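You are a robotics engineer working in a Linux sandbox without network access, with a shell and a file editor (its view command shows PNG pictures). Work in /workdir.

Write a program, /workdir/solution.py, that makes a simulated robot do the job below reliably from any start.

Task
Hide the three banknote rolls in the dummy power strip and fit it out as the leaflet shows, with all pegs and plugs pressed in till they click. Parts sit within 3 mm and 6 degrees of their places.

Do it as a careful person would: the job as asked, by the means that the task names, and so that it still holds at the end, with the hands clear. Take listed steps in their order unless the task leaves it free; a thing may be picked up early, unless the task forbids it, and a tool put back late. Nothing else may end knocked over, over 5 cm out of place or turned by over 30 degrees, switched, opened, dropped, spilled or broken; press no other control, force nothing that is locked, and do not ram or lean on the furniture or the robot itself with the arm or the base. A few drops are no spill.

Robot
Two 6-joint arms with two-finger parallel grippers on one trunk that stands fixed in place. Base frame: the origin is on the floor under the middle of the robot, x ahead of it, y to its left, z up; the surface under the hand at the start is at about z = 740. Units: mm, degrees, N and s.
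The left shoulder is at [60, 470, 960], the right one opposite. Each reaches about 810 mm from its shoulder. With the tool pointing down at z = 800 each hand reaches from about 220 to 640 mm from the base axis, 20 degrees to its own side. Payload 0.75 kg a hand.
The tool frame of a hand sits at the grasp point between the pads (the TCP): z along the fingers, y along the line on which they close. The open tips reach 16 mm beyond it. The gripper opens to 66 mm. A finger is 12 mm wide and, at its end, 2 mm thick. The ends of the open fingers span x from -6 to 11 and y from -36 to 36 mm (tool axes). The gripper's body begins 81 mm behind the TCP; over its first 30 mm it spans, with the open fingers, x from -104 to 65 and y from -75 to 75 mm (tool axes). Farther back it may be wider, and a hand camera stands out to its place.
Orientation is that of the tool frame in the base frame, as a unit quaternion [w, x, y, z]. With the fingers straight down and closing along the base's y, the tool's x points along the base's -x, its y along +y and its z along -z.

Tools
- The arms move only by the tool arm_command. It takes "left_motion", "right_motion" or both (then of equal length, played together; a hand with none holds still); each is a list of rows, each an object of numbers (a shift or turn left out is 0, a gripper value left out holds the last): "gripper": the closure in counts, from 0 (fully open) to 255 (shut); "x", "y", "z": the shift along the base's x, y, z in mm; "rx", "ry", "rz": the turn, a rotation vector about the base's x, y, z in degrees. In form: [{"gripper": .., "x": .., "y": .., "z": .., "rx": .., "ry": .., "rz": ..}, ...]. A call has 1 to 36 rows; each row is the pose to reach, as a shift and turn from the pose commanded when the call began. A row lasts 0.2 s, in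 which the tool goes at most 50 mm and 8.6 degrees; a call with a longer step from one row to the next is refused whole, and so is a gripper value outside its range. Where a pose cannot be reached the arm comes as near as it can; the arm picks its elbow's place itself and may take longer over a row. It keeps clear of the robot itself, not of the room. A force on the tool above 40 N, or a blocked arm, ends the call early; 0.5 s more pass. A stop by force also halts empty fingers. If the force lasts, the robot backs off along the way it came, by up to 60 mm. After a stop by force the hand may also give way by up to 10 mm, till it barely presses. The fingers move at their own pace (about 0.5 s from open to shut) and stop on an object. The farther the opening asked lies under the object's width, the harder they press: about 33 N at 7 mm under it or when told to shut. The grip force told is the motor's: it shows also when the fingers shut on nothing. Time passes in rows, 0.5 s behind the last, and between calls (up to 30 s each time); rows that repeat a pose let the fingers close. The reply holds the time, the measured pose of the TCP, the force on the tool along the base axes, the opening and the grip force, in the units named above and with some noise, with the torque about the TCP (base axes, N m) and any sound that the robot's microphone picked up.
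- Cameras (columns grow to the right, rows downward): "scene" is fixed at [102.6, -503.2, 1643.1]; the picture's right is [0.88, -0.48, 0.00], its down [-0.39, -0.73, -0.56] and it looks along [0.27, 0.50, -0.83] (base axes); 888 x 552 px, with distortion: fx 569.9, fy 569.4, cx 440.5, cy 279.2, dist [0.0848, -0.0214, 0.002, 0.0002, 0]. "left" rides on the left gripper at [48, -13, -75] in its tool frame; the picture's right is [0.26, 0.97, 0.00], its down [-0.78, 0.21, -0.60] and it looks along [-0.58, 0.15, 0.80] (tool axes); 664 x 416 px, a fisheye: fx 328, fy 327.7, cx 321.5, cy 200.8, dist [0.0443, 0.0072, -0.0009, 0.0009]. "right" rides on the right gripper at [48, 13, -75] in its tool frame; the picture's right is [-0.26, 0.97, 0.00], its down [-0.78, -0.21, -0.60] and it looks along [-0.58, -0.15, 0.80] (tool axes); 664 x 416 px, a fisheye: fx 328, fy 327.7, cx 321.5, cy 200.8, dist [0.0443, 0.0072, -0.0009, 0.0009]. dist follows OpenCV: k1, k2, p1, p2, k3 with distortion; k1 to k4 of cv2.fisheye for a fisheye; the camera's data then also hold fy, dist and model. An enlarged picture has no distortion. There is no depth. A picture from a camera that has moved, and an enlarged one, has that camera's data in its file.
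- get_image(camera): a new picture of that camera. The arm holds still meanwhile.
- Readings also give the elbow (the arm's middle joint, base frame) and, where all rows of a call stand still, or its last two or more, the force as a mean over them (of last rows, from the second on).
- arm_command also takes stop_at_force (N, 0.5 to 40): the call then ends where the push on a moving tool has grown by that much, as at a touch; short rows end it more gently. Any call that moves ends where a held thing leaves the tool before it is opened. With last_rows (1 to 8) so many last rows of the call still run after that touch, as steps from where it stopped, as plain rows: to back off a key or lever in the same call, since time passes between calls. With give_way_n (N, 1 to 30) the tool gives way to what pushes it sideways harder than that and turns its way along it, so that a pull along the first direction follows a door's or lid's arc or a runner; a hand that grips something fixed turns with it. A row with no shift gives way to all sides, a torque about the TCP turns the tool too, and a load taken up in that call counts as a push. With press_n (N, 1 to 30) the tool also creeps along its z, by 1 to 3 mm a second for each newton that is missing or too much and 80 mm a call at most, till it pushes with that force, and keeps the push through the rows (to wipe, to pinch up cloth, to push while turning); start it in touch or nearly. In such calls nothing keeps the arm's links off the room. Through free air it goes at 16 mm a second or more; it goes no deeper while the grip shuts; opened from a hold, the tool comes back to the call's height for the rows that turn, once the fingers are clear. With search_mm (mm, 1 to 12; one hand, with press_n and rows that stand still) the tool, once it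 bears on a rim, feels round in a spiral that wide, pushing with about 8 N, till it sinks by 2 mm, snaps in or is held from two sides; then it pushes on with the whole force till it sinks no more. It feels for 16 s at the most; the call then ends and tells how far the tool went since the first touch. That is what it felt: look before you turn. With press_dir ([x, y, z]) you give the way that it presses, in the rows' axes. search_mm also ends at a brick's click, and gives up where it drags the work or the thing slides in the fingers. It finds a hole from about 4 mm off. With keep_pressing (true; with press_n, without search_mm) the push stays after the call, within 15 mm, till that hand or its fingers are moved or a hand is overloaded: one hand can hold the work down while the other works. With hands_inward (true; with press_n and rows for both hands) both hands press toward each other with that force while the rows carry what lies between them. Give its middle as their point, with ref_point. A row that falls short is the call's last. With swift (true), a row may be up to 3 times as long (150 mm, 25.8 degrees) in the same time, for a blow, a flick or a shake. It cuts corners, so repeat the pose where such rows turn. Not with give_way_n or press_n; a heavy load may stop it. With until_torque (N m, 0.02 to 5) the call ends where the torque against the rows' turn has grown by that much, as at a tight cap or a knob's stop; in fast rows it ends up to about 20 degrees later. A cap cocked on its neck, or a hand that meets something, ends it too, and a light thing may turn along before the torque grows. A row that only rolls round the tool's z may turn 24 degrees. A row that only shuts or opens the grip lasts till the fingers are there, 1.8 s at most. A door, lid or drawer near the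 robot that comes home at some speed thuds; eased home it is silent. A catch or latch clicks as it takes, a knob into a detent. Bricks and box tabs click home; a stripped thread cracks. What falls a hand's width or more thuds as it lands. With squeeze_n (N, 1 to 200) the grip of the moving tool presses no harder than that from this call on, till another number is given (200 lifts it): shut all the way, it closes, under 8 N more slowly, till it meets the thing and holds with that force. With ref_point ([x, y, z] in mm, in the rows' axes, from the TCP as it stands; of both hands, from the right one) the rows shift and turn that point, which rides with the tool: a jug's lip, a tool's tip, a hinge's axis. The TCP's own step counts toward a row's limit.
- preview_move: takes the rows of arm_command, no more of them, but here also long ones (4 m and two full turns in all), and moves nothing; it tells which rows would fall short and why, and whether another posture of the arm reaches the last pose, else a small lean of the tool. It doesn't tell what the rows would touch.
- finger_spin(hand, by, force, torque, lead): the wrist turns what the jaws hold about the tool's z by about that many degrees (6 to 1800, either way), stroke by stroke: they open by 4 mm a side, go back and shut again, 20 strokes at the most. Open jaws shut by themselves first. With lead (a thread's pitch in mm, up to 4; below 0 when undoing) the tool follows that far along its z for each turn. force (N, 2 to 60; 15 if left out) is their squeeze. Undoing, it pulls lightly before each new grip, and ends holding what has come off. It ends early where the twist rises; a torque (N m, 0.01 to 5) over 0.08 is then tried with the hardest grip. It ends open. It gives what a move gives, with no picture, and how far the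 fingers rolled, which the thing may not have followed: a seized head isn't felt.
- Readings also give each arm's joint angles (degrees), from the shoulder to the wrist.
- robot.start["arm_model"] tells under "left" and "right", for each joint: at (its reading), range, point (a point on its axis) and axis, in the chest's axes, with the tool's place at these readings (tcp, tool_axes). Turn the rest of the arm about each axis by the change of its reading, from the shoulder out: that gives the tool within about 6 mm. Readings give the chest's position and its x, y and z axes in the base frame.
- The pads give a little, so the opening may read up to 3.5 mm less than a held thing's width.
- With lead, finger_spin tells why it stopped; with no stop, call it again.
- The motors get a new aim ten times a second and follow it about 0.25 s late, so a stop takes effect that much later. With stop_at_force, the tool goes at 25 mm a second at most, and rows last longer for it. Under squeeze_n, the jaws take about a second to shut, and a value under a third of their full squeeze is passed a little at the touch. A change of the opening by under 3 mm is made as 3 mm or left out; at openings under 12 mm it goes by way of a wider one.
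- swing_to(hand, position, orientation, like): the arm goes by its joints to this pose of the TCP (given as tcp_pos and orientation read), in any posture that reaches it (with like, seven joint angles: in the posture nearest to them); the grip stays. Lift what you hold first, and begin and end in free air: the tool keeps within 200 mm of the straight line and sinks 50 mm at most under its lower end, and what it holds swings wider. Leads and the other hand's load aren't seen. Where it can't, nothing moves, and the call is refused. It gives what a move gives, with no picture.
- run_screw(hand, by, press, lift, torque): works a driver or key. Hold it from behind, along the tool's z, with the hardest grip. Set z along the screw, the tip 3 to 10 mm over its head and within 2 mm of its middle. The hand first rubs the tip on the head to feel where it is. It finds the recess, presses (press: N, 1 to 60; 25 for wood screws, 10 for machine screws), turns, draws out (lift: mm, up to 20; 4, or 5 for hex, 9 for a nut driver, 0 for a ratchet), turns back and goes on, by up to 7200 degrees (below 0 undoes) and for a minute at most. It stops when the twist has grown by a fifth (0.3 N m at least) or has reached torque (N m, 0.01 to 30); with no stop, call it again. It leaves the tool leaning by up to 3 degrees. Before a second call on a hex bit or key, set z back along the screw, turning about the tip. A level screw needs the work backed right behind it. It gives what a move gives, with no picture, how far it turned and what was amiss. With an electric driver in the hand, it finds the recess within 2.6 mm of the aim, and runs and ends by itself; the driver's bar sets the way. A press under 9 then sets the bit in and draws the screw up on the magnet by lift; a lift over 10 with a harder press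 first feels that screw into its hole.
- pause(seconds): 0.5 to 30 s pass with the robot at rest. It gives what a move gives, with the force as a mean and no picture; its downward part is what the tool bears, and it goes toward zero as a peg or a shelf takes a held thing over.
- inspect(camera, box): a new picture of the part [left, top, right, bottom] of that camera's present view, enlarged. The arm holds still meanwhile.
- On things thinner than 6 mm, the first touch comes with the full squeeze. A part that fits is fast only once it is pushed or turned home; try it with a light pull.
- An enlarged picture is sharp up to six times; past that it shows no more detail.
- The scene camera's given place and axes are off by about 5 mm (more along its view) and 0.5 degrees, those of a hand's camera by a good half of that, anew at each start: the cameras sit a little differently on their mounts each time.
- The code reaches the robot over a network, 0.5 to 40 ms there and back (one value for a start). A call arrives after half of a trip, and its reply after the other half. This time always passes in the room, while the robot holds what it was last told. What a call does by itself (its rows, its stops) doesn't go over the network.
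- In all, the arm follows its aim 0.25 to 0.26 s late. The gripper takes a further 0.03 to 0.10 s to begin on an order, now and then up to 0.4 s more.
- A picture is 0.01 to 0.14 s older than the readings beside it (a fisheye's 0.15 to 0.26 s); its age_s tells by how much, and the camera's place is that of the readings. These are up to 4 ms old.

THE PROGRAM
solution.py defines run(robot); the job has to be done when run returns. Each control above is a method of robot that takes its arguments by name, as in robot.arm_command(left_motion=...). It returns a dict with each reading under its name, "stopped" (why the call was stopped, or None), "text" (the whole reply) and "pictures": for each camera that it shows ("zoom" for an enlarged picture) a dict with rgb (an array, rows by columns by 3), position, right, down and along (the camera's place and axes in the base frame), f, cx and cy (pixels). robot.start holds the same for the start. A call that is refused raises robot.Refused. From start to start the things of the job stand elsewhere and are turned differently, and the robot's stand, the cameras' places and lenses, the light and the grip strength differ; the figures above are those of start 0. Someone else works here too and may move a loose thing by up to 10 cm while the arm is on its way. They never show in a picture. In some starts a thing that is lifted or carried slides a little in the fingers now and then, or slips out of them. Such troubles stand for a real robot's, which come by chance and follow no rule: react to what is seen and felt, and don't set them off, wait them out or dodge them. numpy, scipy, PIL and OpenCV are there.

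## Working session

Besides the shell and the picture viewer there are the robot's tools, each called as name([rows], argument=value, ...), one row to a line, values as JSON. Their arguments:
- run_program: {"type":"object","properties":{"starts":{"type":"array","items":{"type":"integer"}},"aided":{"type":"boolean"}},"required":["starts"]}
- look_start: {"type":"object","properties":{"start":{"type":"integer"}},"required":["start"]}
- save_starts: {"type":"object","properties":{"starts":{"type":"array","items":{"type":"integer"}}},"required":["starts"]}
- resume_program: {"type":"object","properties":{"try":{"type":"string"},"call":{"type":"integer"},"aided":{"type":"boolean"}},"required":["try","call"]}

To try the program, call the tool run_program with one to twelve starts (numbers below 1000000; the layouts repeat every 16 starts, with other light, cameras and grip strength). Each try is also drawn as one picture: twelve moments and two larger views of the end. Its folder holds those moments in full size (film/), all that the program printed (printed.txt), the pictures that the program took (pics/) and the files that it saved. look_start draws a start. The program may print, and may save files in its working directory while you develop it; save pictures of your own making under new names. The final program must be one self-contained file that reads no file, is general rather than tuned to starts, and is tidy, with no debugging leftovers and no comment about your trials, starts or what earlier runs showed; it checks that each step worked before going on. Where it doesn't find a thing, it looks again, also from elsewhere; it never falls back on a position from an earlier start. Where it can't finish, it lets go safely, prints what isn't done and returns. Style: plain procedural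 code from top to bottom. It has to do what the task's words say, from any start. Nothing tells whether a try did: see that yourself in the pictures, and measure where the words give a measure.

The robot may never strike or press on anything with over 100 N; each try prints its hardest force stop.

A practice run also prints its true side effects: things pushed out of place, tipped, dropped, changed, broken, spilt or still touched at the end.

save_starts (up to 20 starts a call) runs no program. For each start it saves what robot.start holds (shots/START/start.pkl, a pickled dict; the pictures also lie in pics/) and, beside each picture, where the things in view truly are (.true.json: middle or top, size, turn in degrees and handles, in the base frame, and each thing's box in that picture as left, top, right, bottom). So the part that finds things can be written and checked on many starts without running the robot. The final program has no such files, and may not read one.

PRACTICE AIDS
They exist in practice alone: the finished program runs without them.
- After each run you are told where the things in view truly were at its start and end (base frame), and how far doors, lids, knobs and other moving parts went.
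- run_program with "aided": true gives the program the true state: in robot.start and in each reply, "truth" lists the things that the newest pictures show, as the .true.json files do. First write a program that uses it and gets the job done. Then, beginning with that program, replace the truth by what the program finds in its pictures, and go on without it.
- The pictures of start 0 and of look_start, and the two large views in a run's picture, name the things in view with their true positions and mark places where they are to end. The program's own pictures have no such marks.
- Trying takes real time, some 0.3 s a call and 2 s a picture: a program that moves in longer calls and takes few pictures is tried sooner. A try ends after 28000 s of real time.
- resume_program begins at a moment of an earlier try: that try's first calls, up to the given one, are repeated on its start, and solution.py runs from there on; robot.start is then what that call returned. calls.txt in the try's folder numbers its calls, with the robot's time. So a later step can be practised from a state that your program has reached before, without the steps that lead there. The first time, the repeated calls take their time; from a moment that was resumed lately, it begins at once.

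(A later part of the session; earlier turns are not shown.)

```bash
cd /workdir; cat src/e_arms.py src/f_look.py
```

```text
# ---------------------------------------------------------------- where the hands truly are
# The readings err by the stand's place, by joint offsets, by the joints' flex under gravity and by a small
# local rest. A Kalman filter learns these errors from every picture of a hand's camera.

ROBOT = {}
PLACE, OFFSETS, FLEX, LOCAL = (slice(k, k + 6) for k in range(0, 24, 6))
ERROR_MEANS = np.r_[np.zeros(12), 0, -0.3, 0.5, 1.7, 1.7, 0, np.zeros(6)]
ERROR_SIGMAS = np.r_[8, 7, 7, 0.3, 0.3, 0.5, 0.9, 0.9, 0.8, 2.3, 1.4, 2.5, 0, 0.7, 0.7, 0.8, 1, 0, 0.9, 0.9, 0.9, 0.25, 0.25, 0.25]


def levers(hand, q):
    """The lever of the hand's weight about each joint, as a share of a link's length."""
    pose, axes, points = chain(hand, q)
    return -np.cross(axes, apply(pose, (0, 0, -110)) - points)[:, 2] / 300


def stand_pose(hand):
    return motion(np.zeros(3), ARM[hand]['error'][PLACE]) @ ROBOT['stand']


def bent(hand, q):
    error = ARM[hand]['error']
    return q + error[OFFSETS] + error[FLEX] * levers(hand, q)


def tool_pose(hand, q=None):
    """The true pose of the tool in the board's frame, for the joint readings q or else the present ones."""
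    q = ARM[hand]['joints'] if q is None else q
    return nudged(stand_pose(hand) @ forward(hand, bent(hand, q)), ARM[hand]['error'][LOCAL])


def joints_for(hand, pose):
    true = backward(hand, inverse(stand_pose(hand)) @ nudged(pose, -ARM[hand]['error'][LOCAL]))[0]
    q = true
    for _ in range(3):
        q = q + true - bent(hand, q)
    return q


def carried(lever):
    """How a step about one point reads about another point, which lies the lever away from it."""
    return np.block([[np.eye(3), np.radians(np.cross(np.eye(3), lever)).T], [np.zeros((3, 3)), np.eye(3)]])


def error_slopes(hand, point):
    """The tool's step about the point per unit of each error."""
    q = ARM[hand]['joints']
    joints = jacobian(hand, bent(hand, q), apply(inverse(stand_pose(hand)), point))
    return np.hstack([carried(point), joints, joints * levers(hand, q), carried(point - tool_pose(hand)[:3, 3])])


def add_doubt(hand, which, mm, degrees):
    ARM[hand]['doubt'][which, which] += spread(mm, degrees)


def take_readings(reply):
    ROBOT['clock'] = reply['clock']
    for hand in HANDS:
        arm, q = ARM[hand], read_joints(hand, reply)
        keep = np.ones(24)
        keep[LOCAL] = np.exp(-length(q - arm['joints']) / 40)
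        arm['error'] = arm['error'] * keep
        arm['doubt'] = arm['doubt'] * np.outer(keep, keep) + np.diag((1 - keep ** 2) * ERROR_SIGMAS ** 2)
        arm['joints'], arm['width'] = q, reply[hand + '_grip_width']
        arm['wrench'] = np.r_[reply.get(hand + '_mean force', reply[hand + '_ft_force']), 1000 * np.array(reply[hand + '_moment'])]


def learn_arms(start):
    for hand in HANDS:
        learn_links(hand, start)
        q = read_joints(hand, start)
        ARM[hand].update(joints=q, aim=q + sag(hand, q), error=ERROR_MEANS, doubt=np.diag(ERROR_SIGMAS ** 2), load=None,
                         camera=inverse(forward(hand, q)) @ new_view(start['pictures'][hand])['pose'],
                         width=start[hand + '_grip_width'])


def gripper_bodies(pose, width):
    return [(PALM, pose)] + [(FINGERS[side], pose @ shift(0, side * width / 2, 0)) for side in (-1, 1)]


def link_bodies(hand, q):
    _, axes, points = chain(hand, bent(hand, q))
    bodies = [(LENS, tool_pose(hand, q))]
    for start, end in ((points[1], points[2]), (points[2], points[3])):
        along = unit(end - start)
        bodies.append((LINK, stand_pose(hand) @ frame(np.c_[along, axes[1], np.cross(along, axes[1])], start)))
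    return bodies


def robot_bodies(camera):
    """What of the robot can stand in the way of that camera."""
    bodies = [(STAND, ROBOT['stand'])]
    for hand in HANDS:
        bodies += gripper_bodies(tool_pose(hand), ARM[hand]['width'])[camera == hand:]
        bodies += link_bodies(hand, ARM[hand]['joints']) if camera != hand else []
    return bodies


# ---------------------------------------------------------------- moving the arms
# A joint stays put until its aim leads it by more than its friction, so each aim is set that much ahead.

FRICTION = np.array([0.18, 0.17, 0.38, 0.15, 0.27, 0.21])
LOAD_FRICTION = np.array([0, 0.63, 0.13, 0, 0, 0])
CREEP = np.array([0.1, 0.02, 0.15, 0.04, 0.12, 0.1])
SAG = np.array([0, -0.75, -0.3, 0, 0, 0])
ROW_KEYS = ('x', 'y', 'z', 'rx', 'ry', 'rz')


class Setback(Exception):
    """A step did not work out, so the hands back off and it is taken up anew."""


def call(control, **arguments):
    """Use a control of the robot, take its readings and count the clicks that it heard."""
    try:
        reply = getattr(ROBOT['api'], control)(**arguments)
    except ROBOT['api'].Refused as refusal:
        raise Setback(str(refusal))
    heard = ' '.join(line for line in reply['text'].splitlines() if line.startswith('heard'))
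    ROBOT['clicks'] += 'snap' in heard or 'click' in heard
    if control == 'arm_command':
        take_readings(reply)
    return reply


def sag(hand, q):
    return SAG * levers(hand, q)


def play(hand, q=None):
    """By how much each joint's aim may differ from it before it moves."""
    return FRICTION + LOAD_FRICTION * np.abs(levers(hand, ARM[hand]['joints'] if q is None else q))


def lead(hand):
    """By how much each joint's aim is ahead of it."""
    arm = ARM[hand]
    return arm['aim'] - arm['joints'] - sag(hand, arm['joints'])


def idle_lead(hand):
    return lead(hand).clip(-play(hand), play(hand))


def learn_lead(hand, before, gain):
    """After a move in free air, the joints that turned are at the end of their play and the others within it."""
    turned = ARM[hand]['joints'] - before
    surely = np.clip((np.abs(turned) - CREEP * play(hand)) / 0.3, 0, 1)
    ARM[hand]['aim'] = ARM[hand]['aim'] + gain * (surely * np.sign(turned) * play(hand) * (1 - CREEP)
                                                  + (1 - surely) * idle_lead(hand) - lead(hand))


def closure(width):
    """The gripper's counts for an opening."""
    return int(round(np.interp(width, [0, 5.9, 18.9, 35, 50, 66], [255, 230, 180, 120, 60, 0])))


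def command(poses, width=None, **options):
    """Send each hand its list of aims, given as poses in the robot's base frame. Returns why it stopped, or None."""
    for first in range(0, len(next(iter(poses.values()))), 36):
        for hand, path in poses.items():
            start = forward(hand, ARM[hand]['aim'])
            rows = [dict(zip(ROW_KEYS, step_between(start, pose).round(3).tolist())) for pose in path[first:first + 36]]
            if width is not None:
                rows[0]['gripper'] = closure(width)
            options[hand + '_motion'] = rows
        stopped = call('arm_command', **options)['stopped']
        for hand, path in poses.items():
            ARM[hand]['aim'] = ARM[hand]['joints'] if stopped else backward(hand, path[first:first + 36][-1])[0]
        if stopped and 'left the tool' in stopped:
            raise Setback('it slipped out of the fingers')
        if stopped:
            return stopped
    return None


def follow(paths, width=None, pace=1.0):
    """Take each hand through its joint waypoints, in free air."""
    aims, before = {}, {}
    for hand, path in paths.items():
        q, ahead, aims[hand] = ARM[hand]['joints'], lead(hand).clip(-play(hand), play(hand)) / play(hand), [ARM[hand]['aim']]
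        for goal in path:
            ahead = np.where(np.abs(goal - q) > 0.03, np.sign(goal - q), ahead)
            aims[hand] += [p + sag(hand, p) + ahead * play(hand, p) for p in np.linspace(q, goal, 2 + int(length(goal - q) / 8))]
            q = goal
        before[hand] = np.where((q - ARM[hand]['joints']) * ahead > 1.5, ahead, 0)
    spans = {}
    for hand, path in aims.items():
        poses = [forward(hand, aim) for aim in path]
        spans[hand] = np.cumsum([0] + [1e-6 + max(*distance(a, b) / (40, 7), np.abs(p - q).max() / 7)
                                       for a, b, p, q in zip(poses, poses[1:], path, path[1:])])
    longest = max(span[-1] for span in spans.values()) / pace
    speeds = np.minimum(1, 0.2 * np.minimum(2 * np.arange(1, 4 + int(longest + 1)), np.arange(3 + int(longest + 1), 0, -1)))
    shares = np.r_[np.cumsum(speeds) / speeds.sum(), 1, 1]
    stopped = command({hand: [forward(hand, np.array([np.interp(share * spans[hand][-1], spans[hand], column)
                                                      for column in np.transpose(aims[hand])])) for share in shares]
                       for hand in paths}, width)
    if stopped:
        raise Setback(stopped)
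    for hand in paths:
        learn_lead(hand, ARM[hand]['joints'] - before[hand], 1)


def straight(goals, **options):
    """Move each tool on a straight line to its goal."""
    steps = {hand: step_between(tool_pose(hand), goal) for hand, goal in goals.items()}
    count = 1 + int(max(length(step) for step in steps.values()) / 15)
    follow({hand: [joints_for(hand, nudged(tool_pose(hand), step * k / count)) for k in range(1, count + 1)]
            for hand, step in steps.items()}, **options)


def nudge(goals, spots, free=True):
    """Bring a spot of each tool (in its own frame) to where it is at the goal, by a pure shift of the aim.

    Small turns of the aim are not followed well, so the shift is solved from how the joints take up their play.
    """
    poses, before = {}, {hand: ARM[hand]['joints'] for hand in goals}
    for hand, goal in goals.items():
        q, ahead, spot, slack = before[hand], lead(hand), apply(tool_pose(hand), spots[hand]), play(hand)
        wanted = apply(goal, spots[hand]) - spot
        slopes = jacobian(hand, bent(hand, q), apply(inverse(stand_pose(hand)), spot))[:3]
        turns = np.linalg.inv(jacobian(hand, ARM[hand]['aim']))[:, :3]
        wanted, offsets = wanted * min(1, 15 / (length(wanted) + 1e-6)), np.zeros((1, 3))
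        for scatter in (4 + length(wanted) / 2) * 0.62 ** np.arange(12):
            offsets = np.vstack([offsets, offsets[RANDOM.integers(len(offsets), size=400)] + scatter * RANDOM.normal(size=(400, 3))])
            after = ahead + offsets @ turns.T
            moves = after - (1 - CREEP) * after.clip(-slack, slack)
            costs = length((moves @ slopes.T - wanted) * (1, 1, 0.5)) ** 2 + 0.15 * length(moves * length(slopes.T)) + 0.002 * length(offsets) ** 2 / (1 + length(wanted))
            offsets = offsets[np.argsort(costs)[:10]]
        poses[hand] = [shift(offsets[0]) @ forward(hand, ARM[hand]['aim'])] * 4
    stopped = command(poses)
    for hand in goals if free and not stopped else ():
        learn_lead(hand, before[hand], 0.6)
    return not stopped


def misses(goals, spots):
    return np.array([apply(tool_pose(hand), spots[hand]) - apply(goal, spots[hand]) for hand, goal in goals.items()])


def settle(goals, spots, tolerance, tries=5):
    """Nudge the spots until each is within the tolerance of its goal; a miss in height counts less."""
    for _ in range(tries):
        off = [hand for hand, miss in zip(goals, misses(goals, spots)) if length(miss * (1, 1, 0.35)) > tolerance]
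        if not off or not nudge({hand: goals[hand] for hand in off}, spots):
            break
    return length(misses(goals, spots) * (1, 1, 0.35)).max()


def set_width(hands, width, **options):
    command({hand: [forward(hand, ARM[hand]['aim'])] * 4 for hand in hands}, width, **options)


# ---------------------------------------------------------------- pushing
# Under a push each joint lags behind its aim, and it bends a little more than its reading shows.

STIFFNESS = np.radians([110, 240, 215, 50, 50, 10])
GIVE = np.array([0.03, 0.005, 0.025, 0.42, 0.42, 0.5])
PUSH_STEPS = (4, 4, 4, 3, 3, 2, 2, 2, 2, 0, 2, 2, 0)


def relax(hands, spring=0.0):
    """Take back what the aims lead by and the joints will spring back by, so that the hands stop pushing."""
    aims = {hand: ARM[hand]['aim'] - lead(hand) + 0.5 * idle_lead(hand) - spring for hand in hands}
    command({hand: [forward(hand, aim) for aim in np.linspace(ARM[hand]['aim'], aims[hand], 6)[[1, 2, 3, 4, 5, 5]]] for hand in hands})


def bear_down(hand, goal, spot):
    """Push a spot of the tool straight down toward its goal, harder and harder until it clicks. Returns whether it did.

    The aims make up for the bending, so that the tool keeps its place and its turn. A step without more force rocks it.
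    """
    clicks, force, torques, trim = ROBOT['clicks'], 0.0, np.zeros(6), np.zeros(6)
    for step in PUSH_STEPS:
        q = ARM[hand]['joints']
        height = (apply(tool_pose(hand, q - GIVE * torques), spot) - apply(goal, spot))[2]
        say('   push', force, 'read', ARM[hand]['wrench'] * [1, 1, 1, .001, .001, .001], 'off', apply(tool_pose(hand, q - GIVE * torques), spot) - apply(goal, spot), step_between(goal, tool_pose(hand, q - GIVE * torques))[3:], 'trim', trim)
        if ROBOT['clicks'] > clicks or height < -7:
            break
        trim = np.clip(trim + 0.6 * (force > 0) * (joints_for(hand, shift(0, 0, height) @ goal) + GIVE * torques - q), -2, 2)
        force += np.clip((38 - length(ARM[hand]['wrench'][:3])) / 1.3, -1, step)
        torques = -np.degrees(jacobian(hand, q, apply(forward(hand, q), spot))[2]) * force / 1000
        wanted = joints_for(hand, shift(0, 0, height - 1) @ goal) + GIVE * torques
        aim = wanted + trim + sag(hand, q) + torques / STIFFNESS + play(hand) * np.tanh((wanted - q) / 0.12)
        poses = [forward(hand, p) for p in np.linspace(ARM[hand]['aim'], aim, 4)[1:]]
        rocks = [motion(apply(poses[-1], spot), np.r_[0, 0, 0, 2.5 * np.cos(a), 2.5 * np.sin(a), 0]) @ poses[-1] for a in np.arange(14) / 2]
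        if command({hand: poses + rocks * (step == 0) + poses[-1:] * 3}):
            break
    relax([hand], GIVE * torques + 0.5 * idle_lead(hand))
    for side in HANDS:
        add_doubt(side, PLACE, 1, 0.1)
    return ROBOT['clicks'] > clicks


# ---------------------------------------------------------------- looking
# A part is a dict of its shape, its pose (None while it is lost) and the covariance of that pose.

PARTS = {}


def body(part):
    return part['shape'], part['pose']


def placed_parts(*but):
    """The parts that lie somewhere known."""
    but = but + tuple(ARM[hand]['load'] for hand in HANDS)
    return [part for part in PARTS.values() if part['pose'] is not None and not any(part is other for other in but)]


def screens_for(*parts):
    """Everything that may hide these parts."""
    return [BOARD] + [body(other) for other in PARTS.values()
                      if other['pose'] is not None and not any(other is part for part in parts)]


def tempered(information, mm=0.15, degrees=0.1):
    """The information, limited by how true the shapes are."""
    return information @ np.linalg.inv(np.eye(6) + spread(mm, degrees) @ information)


def narrowed(covariance, information):
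    return covariance @ np.linalg.inv(np.eye(6) + information @ covariance)


def place_view(hand, view):
    view.update(pose=tool_pose(hand) @ ARM[hand]['camera'], screens=robot_bodies(hand), camera=hand)
    if ARM[hand]['load'] is not None:
        ARM[hand]['load']['pose'] = tool_pose(hand) @ ARM[hand]['grip']
    return view


def holders(part):
    return [hand for hand in HANDS if ARM[hand]['load'] is part]


def hand_view(hand):
    return place_view(hand, new_view(call('get_image', camera=hand)['pictures'][hand]))


def hand_doubt(hand, point):
    slopes = error_slopes(hand, point)
    return slopes @ ARM[hand]['doubt'] @ slopes.T


def correct_hand(hand, pivot, step, information, covariance):
    """Take the hand's share of a fitted step; the covariance is that of the hand and the fitted bodies together."""
    arm = ARM[hand]
    gain = arm['doubt'] @ error_slopes(hand, pivot).T
    weights = np.linalg.solve(covariance + 1e-9 * np.eye(6), step)
    pose = inverse(motion(pivot, hand_doubt(hand, pivot) @ weights)) @ tool_pose(hand)
    arm['error'] = arm['error'] - gain @ weights
    arm['error'][LOCAL] += step_between(tool_pose(hand), pose)
    arm['doubt'] = arm['doubt'] - gain @ information @ np.linalg.inv(np.eye(6) + covariance @ information) @ gain.T


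def take_bearings(hand, view, *but):
    """Correct the hand's pose by the board and the seated parts in the view. Returns the share that matched."""
    known = [part for part in placed_parts(*but) if part['seated']]
    bodies, pivot, best = [BOARD] + [body(part) for part in known], tool_pose(hand)[:3, 3], None
    for mm, degrees in ((0, 0), (4, 1)):
        covariance = hand_doubt(hand, pivot) + spread(mm, degrees)
        step, information, count, share = fit([view], bodies, screens_for(*known)[1:], pivot, covariance)
        if best is None or share > best[0] + 0.15:
            best = share, step, information, covariance, mm, degrees
        if share > 0.55 or count < 60:
            break
    share, step, information, covariance, mm, degrees = best
    if share > 0.35 and count > 25:
        add_doubt(hand, LOCAL, mm, degrees)
        correct_hand(hand, pivot, step, tempered(information), covariance)
        place_view(hand, view)
    return share


def look(hand, *but):
    view = hand_view(hand)
    take_bearings(hand, view, *but)
    view['doubt'] = hand_doubt(hand, apply(view['pose'], (0, 0, 150)))
    return view


def observe(part, view):
    """Sharpen the pose of a lying part, and of the hand whose view it is."""
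    hand, pivot = view['camera'], part['pose'][:3, 3]
    doubt = part['doubt'] + spread(0.3, 0.3, 0.1, 0.1, 0.1, 0.5)
    covariance = doubt + hand_doubt(hand, pivot)
    step, information, _, _ = fit([view], [body(part)], screens_for(part), pivot, covariance)
    seen, information = inverse(view['pose']) @ nudged(part['pose'], step), tempered(information, 0.2, 0.3)
    correct_hand(hand, pivot, step, information, covariance)
    part['pose'] = place_view(hand, view)['pose'] @ seen
    part['doubt'] = doubt - doubt @ information @ np.linalg.inv(np.eye(6) + covariance @ information) @ doubt


def calibrate_camera(hand, views):
    """Find how the camera sits on the hand from pictures of its open fingers, and the rays along which it sees past them."""
    arm = ARM[hand]
    views = [dict(view, pose=arm['camera'], screens=[]) for view in views]
    pivot = arm['camera'][:3, 3]
    step, _, _, share = fit(views, [(finger_lines(arm['width']), frame())], [], pivot, spread(2.5, 0.3))
    if share > 0.4:
        arm['camera'] = inverse(motion(pivot, step)) @ arm['camera']
    rays = unit(RANDOM.normal(size=(2500, 3)))
    ends = apply(arm['camera'], 250 * rays[:, None] + 15 * grid((-1, 1), (-1, 1), [0])).reshape(-1, 3)
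    clear = in_picture(views[0], ends) & ~hidden(ends, pivot, gripper_bodies(frame(), 66)[1:])
    arm['rays'] = rays[clear.reshape(-1, 4).all(1)]
    return share


def find_board(picture):
    """Place the robot's base frame and the leaflet in the board's frame by a picture of the scene camera."""
    view, best = new_view(picture), None
    camera, bodies = view['pose'], [BOARD, (PARTS['deck']['shape'], PARTS['deck']['homes'][0])]
    for _ in range(5):
        ROBOT['stand'] = stand = shift(-528, -50, -748)
        for covariance in (spread(60, 60, 6, 0.6, 0.6, 1.5), spread(2, 0.3)):
            view['pose'] = stand @ camera
            step, _, _, share = fit([view], bodies, [], np.zeros(3), covariance)
            ROBOT['stand'] = stand = inverse(motion(np.zeros(3), step)) @ stand
            view['screens'] = robot_bodies('scene')
        if best is None or share > best[0]:
            best = share, stand, view['screens']
        if share > 0.65:
            break
        view['screens'] = []
    share, stand, view['screens'] = best
    view['pose'] = stand @ camera
    ROBOT['stand'] = motion(view['pose'][:3, 3], np.r_[0, 0, 0, step_between(stand, frame())[3:5], 0]) @ stand
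    find_leaflet(view)
    ROBOT.pop('heights', None)
    return share > 0.5


def find_leaflet(view):
    guess, best = shift(135, 10, TABLE) @ turn(EY, 32), (0.0, None)
    for _ in range(4):
        step, _, _, share = fit([view], [(LEAFLET, guess)], [], guess[:3, 3], spread(22, 45, 1.5, 0.3, 2.5, 4))
        best = max(best, (share, nudged(guess, step)), key=lambda pair: pair[0])
        if best[0] > 0.75:
            break
    ROBOT['leaflet'] = best[1] if best[0] > 0.45 else shift(100, 10, TABLE) @ turn(EY, 28)
```

```bash
cd /workdir; cat src/g_space.py src/i_plan.py
```

```text
# ---------------------------------------------------------------- free space

CELL = 2.0
MAP_CORNER = np.array([-800.0, -760.0])
MAP_SIZE = (620, 740)


def map_cells(points):
    cell = ((points[..., :2] - MAP_CORNER) / CELL).astype(np.int32)
    return cell[..., 0].clip(0, MAP_SIZE[0] - 1), cell[..., 1].clip(0, MAP_SIZE[1] - 1)


def draw_heights(heights, bodies):
    for corners, planes in zip(*solids_of(bodies)):
        cell = np.stack(map_cells(corners), 1)
        low, high = cell.min(0), cell.max(0) + 1
        mask = cv2.fillConvexPoly(np.zeros(high - low, np.uint8), cv2.convexHull(np.ascontiguousarray((cell - low)[:, ::-1])), 1)
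        x, y = (MAP_CORNER[k] + CELL * (np.arange(low[k], high[k]) + 0.5) for k in (0, 1))
        top = np.full(mask.shape, corners[:, 2].max())
        for a, b, c, d in planes[planes[:, 2] > 0.3]:
            top = np.minimum(top, -(a * x[:, None] + b * y + d) / c)
        patch = heights[low[0]:high[0], low[1]:high[1]]
        patch[:] = np.where(mask > 0, np.maximum(patch, top), patch)
    return heights


def height_map(*but):
    """The height of everything but these parts and the held ones."""
    if 'heights' not in ROBOT:
        room = [BOARD, (LEAFLET, ROBOT['leaflet']), (STAND, ROBOT['stand']), (WALL, frame())]
        ROBOT['heights'] = draw_heights(np.full(MAP_SIZE, TABLE, np.float32), room)
    bodies = [body(part) for part in placed_parts(*but)]
    return draw_heights(ROBOT['heights'].copy(), bodies) if bodies else ROBOT['heights'].copy()


def widened(heights, mm):
    size = 2 * int(round(mm / CELL)) + 1
    return cv2.dilate(heights, cv2.getStructuringElement(cv2.MORPH_ELLIPSE, (size, size)))


def skin(shape, pitch, margin=0.0):
    """Points on the surface of a shape whose solids have eight corners each, blown up by the margin."""
    points = []
    for corners in shape['corners'][:, :8]:
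        corners = (corners + margin * np.sign(corners - corners.mean(0))).reshape(2, 2, 2, 3)
        counts = [2 + int(length(np.diff(corners, axis=k)).max() / pitch) for k in range(3)]
        shares = grid(*[np.linspace(0, 1, count) for count in counts])
        weights = np.stack([1 - shares, shares], -1)[np.any(shares % 1 == 0, 1)]
        points.append(np.einsum('ni,nj,nk,ijkl->nl', weights[:, 0], weights[:, 1], weights[:, 2], corners))
    return np.vstack(points)


FINGER_SKIN = np.vstack([skin({'corners': FINGERS[1]['corners'][:1]}, 5.5), skin({'corners': FINGERS[1]['corners'][1:]}, 14, 1.5)])
PALM_SKIN = np.vstack([skin(PALM, 30, 4), skin(LENS, 24, 3)])
PALM_CORNERS = np.vstack([skin(PALM, 200, 4), skin(LENS, 200, 3)])


def gripper_points(width, rough=False):
    finger, palm = (FINGERS[1]['corners'][:, :8].reshape(-1, 3), PALM_CORNERS) if rough else (FINGER_SKIN, PALM_SKIN)
    finger = finger + (0, width / 2, 0)
    return np.vstack([finger, finger * (1, -1, 1), palm])


def headroom(heights, poses, points):
    """For each pose, the least height of the points above the map."""
    moved = points.astype(np.float32) @ np.swapaxes(poses[..., :3, :3], -1, -2).astype(np.float32)
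    moved += poses[..., None, :3, 3].astype(np.float32)
    return np.min(moved[..., 2] - heights[map_cells(moved)], -1)


def strain(hand, poses, slack=0):
    """How awkward each tool pose is for the arm; infinite where a joint passes its bounds by more than the slack."""
    q = backward(hand, inverse(stand_pose(hand)) @ poses)[0]
    margins = np.stack([q[..., 0] + 45, 95 - q[..., 0], q[..., 1] + 30, 68 - q[..., 1], 168 - q[..., 2], 165 - np.abs(q[..., 3]),
                        q[..., 4] - 14, 120 - q[..., 4], 165 - np.abs(q[..., 5]), 1.2 * (q[..., 2] - 33)], -1)
    cost = np.sum(np.square(np.clip(1 - margins / 25, 0, 1)), -1) * 0.4 + np.abs(q[..., 3]) / 600 + np.abs(q[..., 5]) / 900
    return np.where(margins.min(-1) > -slack, cost, np.inf)


def hand_points(hand):
    """Points of the gripper and of what it holds, in the tool's frame."""
    arm = ARM[hand]
    held = [] if arm['load'] is None else [apply(arm['grip'], np.vstack([arm['load']['points'], arm['load']['shape']['faces'][:, :3]]))]
    return np.vstack([gripper_points(arm['width'])] + held)


def raised(hand, pose, height):
    """Joint angles for the pose lifted by the height, drawn in toward the shoulder where the reach ends."""
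    pose = shift(0, 0, height) @ pose
    for _ in range(int(height / 6)):
        if joints_for(hand, pose)[2] > 42:
            break
        pose = shift(3 * unit((apply(stand_pose(hand), ARM[hand]['shoulder']) - pose[:3, 3]) * (1, 1, 0))) @ pose
    return joints_for(hand, pose)


def route(hand, goal):
    """Joint waypoints to the goal, as low as the things on the way allow."""
    heights, points, start = widened(height_map(), 8), hand_points(hand), tool_pose(hand)
    best = None
    for level, homeward in itertools.product((0, 45, 70, 100, 140, 190, 250), (0, 0.4)):
        path = [raised(hand, pose, max(0, level - pose[2, 3])) for pose in (start, goal)]
        path.insert(1, (1 - homeward) * np.mean(path, 0) + homeward * HOME)
        count = 3 + int(length(path[2] - path[0]) / 5)
        poses = np.array([tool_pose(hand, q) for a, b in zip(path, path[1:]) for q in np.linspace(a, b, count)])
        away = np.minimum(length(poses[:, :2, 3] - start[:2, 3]), length(poses[:, :2, 3] - goal[:2, 3]))
        slack = np.min(headroom(heights, poses, points) - np.minimum(22, 4 + away / 2))
        if best is None or slack > best[0]:
            best = slack, level, path
        if slack > 0:
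            break
    _, level, path = best
    rise, fall = ([raised(hand, pose, height) for height in np.arange(0, level - pose[2, 3], 25)] for pose in (start, goal))
    return rise[1:] + path + fall[::-1]


def travel(hand, goal, **options):
    follow({hand: route(hand, goal)}, **options)


HOME = np.array([25.0, -15, 100, 0, 85, 0])


def park(hand):
    if length(ARM[hand]['joints'] - HOME) > 5:
        travel(hand, tool_pose(hand, HOME))


def other(hand):
    return HANDS[1 - HANDS.index(hand)]


def viewpoint(hand, point, gap, direction=EZ):
    """A free pose from which the hand's camera looks at the point from about that direction, and its cost."""
    poses = np.array([shift(point) @ turn(EZ, yaw) @ turn(EY, -tilt) @ DOWNWARD for yaw in range(0, 360, 20) for tilt in range(-50, 51, 10)])
    poses = np.concatenate([poses @ shift(5, 0, -gap - more) for more in (0, 40, 90, 150)])
    cameras = poses[:, :3, :3] @ ARM[hand]['camera'][:3, 3] + poses[:, :3, 3]
    costs = strain(hand, poses) + 4 * (1 - unit(cameras - point) @ direction) + length(cameras - point) / 150
    costs[headroom(widened(height_map(), 14), poses, gripper_points(66)) < 25] = np.inf
    return costs.min(), hand, poses[np.argmin(costs)]


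# ---------------------------------------------------------------- choosing grasps
# A grasp is the tool's pose in the part's frame. Where no one grasp serves both to take a part and to seat it,
# the part is put down on the way, turned or within the other hand's reach, and taken anew.

ROOMS = (0, 2, 4, 8)
ROOM_COSTS = np.array([1.6, 0.7, 0.25, 0, np.inf])
RELAY_COST = 1.5


def grasps_of(part, skews=((0, 0),)):
    """The grasps (by kind and by the part's look-alike turns), their widths and their costs.

    A skew turns the jaws off the faces, about the tool's x and z.
    """
    if skews not in part:
        found = []
        for (height, line, width, bite), angle in itertools.product(part['sites'], range(0, 360, 5 if len(skews) == 1 else 10)):
            sideways = unit(np.cross(line, EX if line[2] else EZ))
            grasp = frame(np.c_[sideways, line, np.cross(sideways, line)], height * EZ) @ turn(EY, angle) @ shift(0, 0, bite)
            points = apply(grasp @ shift(-PINCH), gripper_points(width + 3))
            points = points[length(points - part['middle']) < part['radius']]
            if not np.any(np.all(part['shape']['planes'] @ np.c_[points, np.ones(len(points))].T < 0, 1)):
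                for about_x, about_z in skews:
                    skew = np.radians(np.hypot(about_x, about_z))
                    found.append((part['twins'] @ grasp @ turn(EX, about_x) @ turn(EZ, about_z) @ shift(-PINCH),
                                  round(width + (width * 0.4 + 6) * skew),
                                  abs(height - part['middle'][2]) / 60 + abs(line[2]) + 6 * skew - bite / 10))
        part[skews] = [np.array(column) for column in zip(*found)]
    return part[skews]


def room_maps(*but):
    heights = height_map(*but)
    return [widened(heights, room) for room in ROOMS]


def tool_costs(hand, tools, widths, maps, rough=False, drop=0.0, slack=0):
    """For tool poses and the widths held: their costs, the room round the fingers and the height needed above them.

    With a drop, the tool may stay that much higher.
    """
    costs, grades, lifts = np.full(tools.shape[:-2], np.inf), np.full(tools.shape[:-2], -1), np.zeros(tools.shape[:-2])
    upright = (tools[..., 2, 2] < -0.35) & (np.abs(tools[..., 2, 1]) < 0.6 + slack / 60)
    costs[upright] = strain(hand, tools[upright], slack) + 1.2 * (1 + tools[upright][:, 2, 2]) + 3 * tools[upright][:, 2, 1] ** 2
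    for width in np.unique(widths):
        points, chosen = gripper_points(width + 4, rough), np.isfinite(costs) & (widths == width)
        for grade, heights in enumerate(maps):
            lift = np.zeros(costs.shape)
            lift[chosen] = np.maximum(0, 1.2 - slack / 4 - headroom(heights, tools[chosen], points))
            chosen &= lift <= drop
            better = chosen & (ROOM_COSTS[grade] + 0.2 * lift < ROOM_COSTS[grades] + 0.2 * lifts)
            grades[better], lifts[better] = grade, lift[better]
    return costs + ROOM_COSTS[grades] + 0.2 * lifts, np.take(ROOMS, grades), lifts


def seat_pose(part):
    """Where the part belongs, going by the true pose of the part under it once that is seated."""
    under = PARTS.get(part['under'])
    return part['seat'] if under is None else (under['pose'] if under['seated'] else seat_pose(under)) @ part['seat']


def seat_costs(part, hand, grasps, widths, maps, slack=0):
    tools = seat_pose(part) @ grasps
    costs, rooms, lifts = tool_costs(hand, tools, widths, maps, drop=part['drop'], slack=slack)
    sight = unit(tools[..., :3, :3] @ (ARM[hand]['camera'][:3, 3] - PINCH))
    tip_hidden = np.maximum(0, sight[..., 2] - 0.9) * part['name'].endswith('peg')
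    return costs + 0.8 * (1 - sight[..., 2]) + 15 * tip_hidden, rooms, lifts


def relay_poses(part, heights):
    """Poses in which the part can be put down on the way; a roll is laid in a pocket of the deck."""
    if part['name'].startswith('roll'):
        return np.array([PARTS['deck']['pose'] @ shift(0, y, 16) @ turn(EZ, yaw) @ part['rests'][0]
                         for y in range(-135, 136, 54) for yaw in range(0, 360, 180)])
    points = grid(np.arange(-200, 60, 10), np.arange(-380, 381, 10), [0])
    free = cv2.distanceTransform((heights == 0).astype(np.uint8), cv2.DIST_L2, 5)[map_cells(points)] * CELL
    costs = length(points[:, :2] - ROBOT['stand'][:2, 3] - (380, 0)) - 3 * np.minimum(free, 55)
    costs[free < part['radius'] + 4] = np.inf
    spots = []
    while len(spots) < 6 and np.isfinite(costs.min()):
        spots.append(points[np.argmin(costs)])
        costs[length(points - spots[-1]) < 75] = np.inf
    rests = [rest for rest in part['rests'] if min(abs(rest[2, 2]), 1 - abs(rest[2, 2])) < 0.15]
    return np.array([shift(spot) @ turn(EZ, yaw) @ rest for spot in spots for rest in rests for yaw in range(0, 360, 30)]).reshape(-1, 4, 4)


def relay_plan(part, maps):
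    """The relay poses, the cost of going on from each, and each hand's cost of going on with each kind of grasp."""
    grasps, widths, own = grasps_of(part)
    to_seat = {hand: seat_costs(part, hand, grasps, widths[:, None], maps)[0].min(1) for hand in HANDS}
    relays = relay_poses(part, maps[0]).astype(np.float32)
    there = {hand: np.concatenate([tool_costs(hand, some[:, None, None] @ grasps.astype(np.float32), widths[:, None], maps[2:3], True)[0].min(-1)
                                   for some in np.array_split(relays, 6)]) - ROOM_COSTS[0] for hand in HANDS}
    holding = to_seat
    for _ in range(3):
        onward = RELAY_COST + np.min([there[hand] + own + holding[hand] for hand in HANDS], (0, 2))
        holding = {hand: np.minimum(to_seat[hand], np.min(there[hand] + onward[:, None], 0, initial=np.inf)) for hand in HANDS}
    return relays, onward, holding


def choose_grasp(part):
    """The grasp (by hand), the width and the finger room with which to take the part; None if there is no way."""
    maps = room_maps(part)
    holding = relay_plan(part, maps)[2]
    skews = tuple((x, z) for x in (0, 14, -14) for z in (0, 13, -13, 25, -25) if abs(x) + abs(z) < 30)
    for (grasps, widths, own), slack in ((grasps_of(part), 0), (grasps_of(part), 4), (grasps_of(part, skews), 4)):
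        to_take = [tool_costs(hand, part['pose'] @ grasps, widths[:, None], maps, slack=slack) for hand in HANDS]
        totals = np.array([costs + (own + (np.minimum(holding[hand], 50) if len(own) == len(holding[hand]) else 0))[:, None]
                           for hand, (costs, _, _) in zip(HANDS, to_take)])
        totals += part['setbacks'] * RANDOM.uniform(0, 0.4, totals.shape)
        k, kind, twin = np.unravel_index(np.argmin(totals), totals.shape)
        if totals.min() < 50:
            return {'grasps': {HANDS[k]: grasps[kind, twin]}, 'width': widths[kind], 'room': to_take[k][1][kind, twin],
                    'skew': len(own) != len(holding['left']), 'cost': totals.min()}
    return None


def choose_ends(part):
    """The grasps with which both hands carry a long part, near its ends; None if there is no way."""
    maps, grasps, height = room_maps(part), {}, part['points'][:, 2].max() - 3.5
    for hand in HANDS:
        side = SIDE[hand]
        tries = np.array([shift(0, side * y, height) @ turn(EX, side * lean) @ turn(EZ, yaw) @ DOWNWARD @ shift(-PINCH)
                          for y in (108, 135) for lean in range(0, -51, -5) for yaw in (90, -90)])
        costs = seat_costs(part, hand, tries, np.array(58.0), maps)[0] + tool_costs(hand, part['pose'] @ tries, np.array(58.0), maps, slack=4)[0]
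        costs += 0.02 * np.maximum(0, 190 - side * (tries @ (0, 0, -120, 1))[:, 1])
        if costs.min() == np.inf:
            return None
        grasps[hand] = tries[np.argmin(costs)]
    return {'grasps': grasps, 'width': 58, 'room': 8, 'skew': False, 'cost': 0}


def choose_place(part, due):
    """Where to put the held part: its pose, whether that is its seat, the finger room and the height to let go from."""
    if not part['sites']:
        return {'pose': part['last'], 'seat': due, 'twin': frame(), 'room': 8, 'lift': 0, 'cost': 0}
    hand, maps = holders(part)[0], room_maps()
    grasps, width = part['twins'] @ inverse(ARM[hand]['grip']), np.array(ARM[hand]['width'] + 1)
    relays, onward, _ = relay_plan(part, maps)
    seat = seat_costs(part, hand, grasps, width, maps, 4)
    relay = tool_costs(hand, relays[:, None] @ grasps, width, maps, drop=6, slack=4)
    costs, rooms, lifts = (np.vstack([a, b]) for a, b in zip(seat, relay))
    costs[0] += 0 if due else np.inf
    costs[1:] += np.minimum(onward, 50)[:, None] + 0.5 * relay[2]
    k, twin = np.unravel_index(np.argmin(costs), costs.shape)
    if costs.min() == np.inf:
        raise Setback('there is no place to put it')
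    return {'pose': relays[k - 1], 'seat': k == 0, 'twin': part['twins'][twin], 'room': rooms[k, twin], 'lift': lifts[k, twin], 'cost': costs.min()}


def cost_after(part, earlier):
    """The cost of taking and seating the part once the earlier parts are in their seats."""
    if part['pose'] is None or part['seated']:
        return 0
    poses = [other['pose'] for other in earlier]
    for other in earlier:
        other['pose'] = other['pose'] if other['seated'] else seat_pose(other)
    plan = choose_grasp(part)
    for other, pose in zip(earlier, poses):
        other['pose'] = pose
    return 100 if plan is None else plan['cost']


def best_order(row):
    """The order in which the parts of a row of seats are least in each other's way."""
    if len(row) < 4:
        return row
    costs, totals = {}, {}
    for order in itertools.permutations(range(len(row))):
        keys = [(k, tuple(j for j in (k - 1, k + 1) if j in order[:n])) for n, k in enumerate(order)]
        for k, beside in set(keys) - set(costs):
            costs[k, beside] = cost_after(row[k], [row[j] for j in beside])
        totals[order] = sum(costs[key] for key in keys)
    return [row[k] for k in min(totals, key=totals.get)]
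```

```bash
cd /workdir; cat src/j_handle.py
```

```text
# ---------------------------------------------------------------- taking a part
# Long parts are carried by both hands. Each hand keeps its own estimate (grip) of the part's pose in it.

STEADY = spread(0.1, 0.05, 0.1, 0.1, 0.2, 0.1)
SLID = spread(2.5, 0.5, 2.5, 2, 7, 2)
SIGHT_LINE = block_shape(((-4.2, -4.2, 0), (4.2, 4.2, 80)))


def drawn_back(tool, gap):
    """The tool's pose lifted by the gap, square to the line on which the fingers close."""
    return shift(gap * unit(EZ - tool[2, 1] * tool[:3, 1])) @ tool


def opening_for(width, room):
    return np.clip(width + max(4, room + 2), 13, 66)


def approach(goals, width=None):
    """Take the hands to their goals through free air."""
    if len(goals) == 1:
        clear_for(*next(iter(goals.items())))
    follow({hand: route(hand, goal) for hand, goal in goals.items()}, width)


def watch(part, hands):
    """Sharpen the pose of a lying part with each hand's camera, and make sure that it is still there."""
    for hand in hands:
        view = look(hand, part)
        observe(part, view)
        _, seen, quality = rating(part, part['pose'], [view], screens_for(part))
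        snapshot('watch', view, hand=hand, name=part['name'])
        say('   there', part['name'], seen, quality)
        if seen > 0.25 and quality < 0.4:
            lose(part)
            raise Setback('it is not where it was')


def take(part, plan):
    """Go down round the part, shut the fingers on it and lift it."""
    grasps, opening = plan['grasps'], opening_for(plan['width'], plan['room'])
    spots = dict.fromkeys(grasps, PINCH)
    clear = 9 + apply(part['pose'], part['points'])[:, 2].max() - min(apply(part['pose'] @ grasp, PINCH)[2] for grasp in grasps.values())

    def goals(gap):
        return {hand: drawn_back(part['pose'] @ grasp, gap) for hand, grasp in grasps.items()}

    approach(goals(clear + 25), opening)
    watch(part, grasps)
    straight(goals(clear))
    settle(goals(clear), spots, 0.8, 3)
    watch(part, grasps)
    settle(goals(clear), spots, 0.6, 3)
    straight(goals(3), pace=0.4)
    miss = settle(goals(0), spots, 0.6)
    say('   miss', miss, [step_between(tool_pose(h), g) for h, g in goals(0).items()])
    if miss > 2:
        raise Setback('the fingers did not get round it')
    grips = {hand: inverse(tool_pose(hand)) @ part['pose'] for hand in grasps}
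    set_width(grasps, 0, squeeze_n=12 if part['name'].startswith('roll') else 200)
    say('   widths', [ARM[hand]['width'] for hand in grasps], plan['width'])
    if any(abs(ARM[hand]['width'] + 1 - plan['width']) > 3 + 0.08 * plan['width'] for hand in grasps):
        set_width(grasps, opening)
        raise Setback('the fingers did not shut on it as planned')
    for hand, grasp in grasps.items():
        error = step_between(frame(), shift(-PINCH) @ grips[hand] @ grasp @ shift(PINCH))
        ARM[hand].update({'load': part, 'grip': motion(PINCH, error * (1, 0, 1, 0.5, 1, 0.3)) @ inverse(grasp),
                          'grip doubt': spread(0.8, 0.4, 0.8, 2, 2.5, 2) * (1 + 10 * plan['skew'])})
    part.update(seated=False, pressed=0, clicked=False)
    straight({hand: shift(0, 0, max(25, part['depth'] + 10)) @ tool_pose(hand) for hand in grasps}, pace=0.5)
    look_at_load(part)


def load_screens(view):
    """What hides the held part, and the line of sight to a peg's hole, which looks like the peg's tip."""
    part = ARM[view['camera']]['load']
    hole = seat_pose(part)[:3, 3]
    sight = unit(view['pose'][:3, 3] - hole)
    across = unit(np.cross(sight, EX))
    return screens_for(part) + [(SIGHT_LINE, frame(np.c_[across, np.cross(sight, across), sight], hole))] * part['name'].endswith('peg')


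def fit_grip(view, grip, doubt):
    """Fit the held part, from this grip and doubt (in tool axes). Returns its merit, quality, grip and doubt."""
    part, tool = ARM[view['camera']]['load'], tool_pose(view['camera'])
    axes, pivot, screens = np.kron(np.eye(2), tool[:3, :3]), apply(tool, PINCH), load_screens(view)
    covariance = axes @ doubt @ axes.T
    step, information, _, _ = fit([view], [(part['shape'], tool @ grip)], screens, pivot, covariance)
    pose = motion(pivot, step) @ tool @ grip
    worth, _, quality = rating(part, pose, [view], screens)
    return worth, quality, inverse(tool) @ pose, axes.T @ narrowed(covariance, tempered(information, 0.2, 0.3)) @ axes


def slid_grips(view):
    """The grips to which the held part has most likely slid between the pads."""
    arm, tool = ARM[view['camera']], tool_pose(view['camera'])
    part, pinch = arm['load'], apply(tool, PINCH)
    screens, view = screens_before(view, pinch, part['radius'] + 30, load_screens(view))
    grips = [motion(PINCH, np.r_[x, 0, z, 0, angle, 0]) @ arm['grip']
             for x, z, angle in grid(range(-20, 21, 5), range(-5, 21, 5), range(-30, 31, 15) if part['sites'] else [0])]
    merits = [merit(*agreement(view, [(part['shape'], tool @ grip)], screens, 2 * pixels_per_mm(view, pinch)))[0] for grip in grips]
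    return [grips[k] for k in np.argsort(merits)[-5:]]


def look_at_load(part, under=None):
    """Look with each hand that holds the part, for its pose in the hand and for the part under its seat.

    Returns how far (mm) its pose in the hands has changed.
    """
    changes = []
    for hand in holders(part):
        arm, before = ARM[hand], tool_pose(hand)
        say('   width', arm['width'])
        if arm['width'] < 2:
            raise Setback('it slipped out of the fingers')
        view = look(hand, under)
        best = steady = fit_grip(view, arm['grip'], arm['grip doubt'] + STEADY)
        if steady[1] < 0.8:
            slid = max((fit_grip(view, grip, SLID) for grip in [arm['grip']] + slid_grips(view)), key=lambda found: found[0])
            best = slid if slid[0] > steady[0] and slid[1] > steady[1] + 0.08 else steady
        changes.append(length(apply(best[2], part['points']) - apply(arm['grip'], part['points'])).max())
        say('   grip', hand, steady[1], best[1], step_between(shift(-PINCH) @ arm['grip'], shift(-PINCH) @ best[2]), 'innov', step_between(before, tool_pose(hand)))
        arm['grip'], arm['grip doubt'] = best[2:]
        place_view(hand, view)
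        if under is not None:
            observe(under, view)
        snapshot('load', view, hand=hand, name=part['name'])
    return max(changes)


def let_go(part, room):
    """Open the hands that hold the part and draw them back."""
    hands = holders(part)
    part['pose'] = part['last'] = tool_pose(hands[0]) @ ARM[hands[0]]['grip']
    part['doubt'] = spread(1.5, 3)
    relax(hands)
    for hand in hands:
        ARM[hand]['load'] = None
    set_width(hands, opening_for(ARM[hands[0]]['width'] + 1, room))
    straight({hand: drawn_back(tool_pose(hand), 35) for hand in hands}, pace=0.4)


# ---------------------------------------------------------------- putting it in its place
# The hands steer the lowest point of the part, as that is what has to find its way in.


def place_goals(part, place, gap, aside=(0, 0)):
    pose = shift(aside, gap) @ (seat_pose(part) if place['seat'] else place['pose']) @ place['twin']
    return {hand: pose @ inverse(ARM[hand]['grip']) for hand in holders(part)}


def lead_spots(part, place):
    """For each hand, the point that it steers, in the tool's frame."""
    spots = {}
    for hand in holders(part):
        grip = ARM[hand]['grip']
        if not part['sites']:
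            point = apply(inverse(grip), PINCH) * EY
        elif place['seat'] and part['under']:
            point = part['points'][:, 2].min() * EZ
        else:
            point = part['middle']
        spots[hand] = apply(grip, point)
    return spots


def height_over(part, place):
    say('     over', misses(place_goals(part, place, 0), lead_spots(part, place)))
    return misses(place_goals(part, place, 0), lead_spots(part, place))[:, 2].max()


def check_load(part, place):
    if look_at_load(part, PARTS.get(part['under']) if place['seat'] else None) > 5:
        raise Setback('it slid in the fingers')


def hover(part, place, depth):
    """Carry the held part to just above its place."""
    goals = place_goals(part, place, depth + 30)
    if len(goals) == 1:
        approach(goals)
    else:
        rise = max(0, 80 - part['pose'][2, 3])
        straight({hand: shift(0, 0, rise) @ tool_pose(hand) for hand in goals}, pace=0.6)
        straight(place_goals(part, place, 80 - (seat_pose(part) if place['seat'] else place['pose'])[2, 3]), pace=0.6)
    check_load(part, place)
    straight(place_goals(part, place, depth + 12), pace=0.5)
    settle(place_goals(part, place, depth + 12), lead_spots(part, place), 0.6, 3)
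    check_load(part, place)
    settle(place_goals(part, place, depth + 4), lead_spots(part, place), 0.5, 3)


def enter(part, place):
    """Feel the part into the mouth of its seat, looking again and trying a little aside when it lands on the rim."""
    depth = part['depth']
    for attempt in range(9):
        if attempt % 3 < 2:
            check_load(part, place)
        aside = RANDOM.normal(size=2) * 0.15 * min(attempt, 4)
        miss = settle(place_goals(part, place, depth + 1.2, aside), lead_spots(part, place), 0.25, 6)
        say('   settle', attempt, miss, aside)
        for gap in depth - np.array([0.5, 2.5, 4.5, 5.5]):
            nudge(place_goals(part, place, gap, aside), lead_spots(part, place), False)
            if height_over(part, place) < depth - 2.8:
                return
    raise Setback('it does not go into its seat')


def sink(part, place):
    """Lower the part until it is down or sticks, or as far as the fingers have room."""
    floor = place['lift']
    for gap in np.r_[np.arange(height_over(part, place) - 5, floor, -5), floor - 1, floor - 1]:
        nudge(place_goals(part, place, gap), lead_spots(part, place), False)
        if height_over(part, place) > gap + 4 and part['clicks'] and gap < part['depth'] - 10:
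            break


def drive_home(part, place):
    """Press the held part into its seat, if the fingers have room to follow it. Returns whether it clicked."""
    check_load(part, place)
    hand = holders(part)[0]
    part['pressed'] += 1
    return place['lift'] < 1.5 and bear_down(hand, place_goals(part, place, 0)[hand], lead_spots(part, place)[hand])


def stand_in_seat(part, height):
    """Take the part to stand in its seat at about this height."""
    part['pose'] = part['last'] = shift(0, 0, max(0, height)) @ seat_pose(part)
    if part['clicks']:
        part['doubt'] = spread(0.6, 0.6, 2.5, 1, 1, 1) if part['clicked'] else spread(1.5, 1.5, 3.5, 6, 6, 2)
    else:
        part['doubt'] = spread(1.5, 3 if part['sites'] else 0.7)


def put(part, due):
    """Put the held part in its seat if it is due and the grip allows that, else down on the way.

    Returns whether it went to its seat.
    """
    place, clicks = choose_place(part, due), ROBOT['clicks']
    say('   place', place['seat'], place['room'], place['lift'], place['cost'])
    hover(part, place, part['depth'] if place['seat'] else 0)
    if place['seat'] and not part['name'].startswith('roll'):
        enter(part, place)
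    else:
        check_load(part, place)
        settle(place_goals(part, place, max(place['lift'], part['depth'] * place['seat']) + 1.5), lead_spots(part, place), 0.5, 4)
    sink(part, place)
    if place['seat'] and part['clicks']:
        part['clicked'] = ROBOT['clicks'] > clicks or drive_home(part, place)
    height = height_over(part, place)
    let_go(part, place['room'])
    if place['seat']:
        stand_in_seat(part, height * (part['clicks'] and not part['clicked']))
    return place['seat']


def press_home(part):
    """Press on the part's top with the fingertips. Returns the hand that did it."""
    top, maps = part['points'][:, 2].max() * EZ, room_maps(part)
    width = 14.0 if part['under'].endswith('socket') else 0.0
    tilts, yaws = grid(range(-55, 56, 5), range(0, 360, 15)).T
    tips = np.c_[PINCH[0] - np.clip(tilts, -5, 5), 0 * tilts, 16 + 0 * tilts]
    tools = np.array([turn(EZ, yaw) @ turn(EY, tilt) @ DOWNWARD @ shift(-tip) for tilt, yaw, tip in zip(tilts, yaws, tips)])
    costs = np.array([tool_costs(hand, shift(apply(seat_pose(part), top)) @ tools, np.array(width), maps)[0] for hand in HANDS])
    k, best = np.unravel_index(np.argmin(costs + np.abs(tilts) / 40), costs.shape)
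    if costs[k, best] == np.inf:
        raise Setback('no hand can press on it')
    hand, spots = HANDS[k], {HANDS[k]: tips[best]}
    say('   thumb', hand, tilts[best], yaws[best], costs[k, best])

    def goals(gap):
        return {hand: shift(apply(part['pose'], top) + gap * EZ) @ tools[best]}

    approach(goals(30), 45)
    watch(part, [hand])
    say('   stands', off_seat(part))
    straight(goals(10), width=width, pace=0.5)
    for gap in (5, 2):
        settle(goals(gap), spots, 0.7, 3)
    nudge(goals(-1), spots, False)
    say('   touch', misses(goals(0), spots))
    part['pressed'] += 1
    part['clicked'] |= bear_down(hand, shift(apply(seat_pose(part), top)) @ tools[best], tips[best])
    stand_in_seat(part, 0 if part['clicked'] else 4)
    straight(goals(35), width=50, pace=0.5)
    return hand
```

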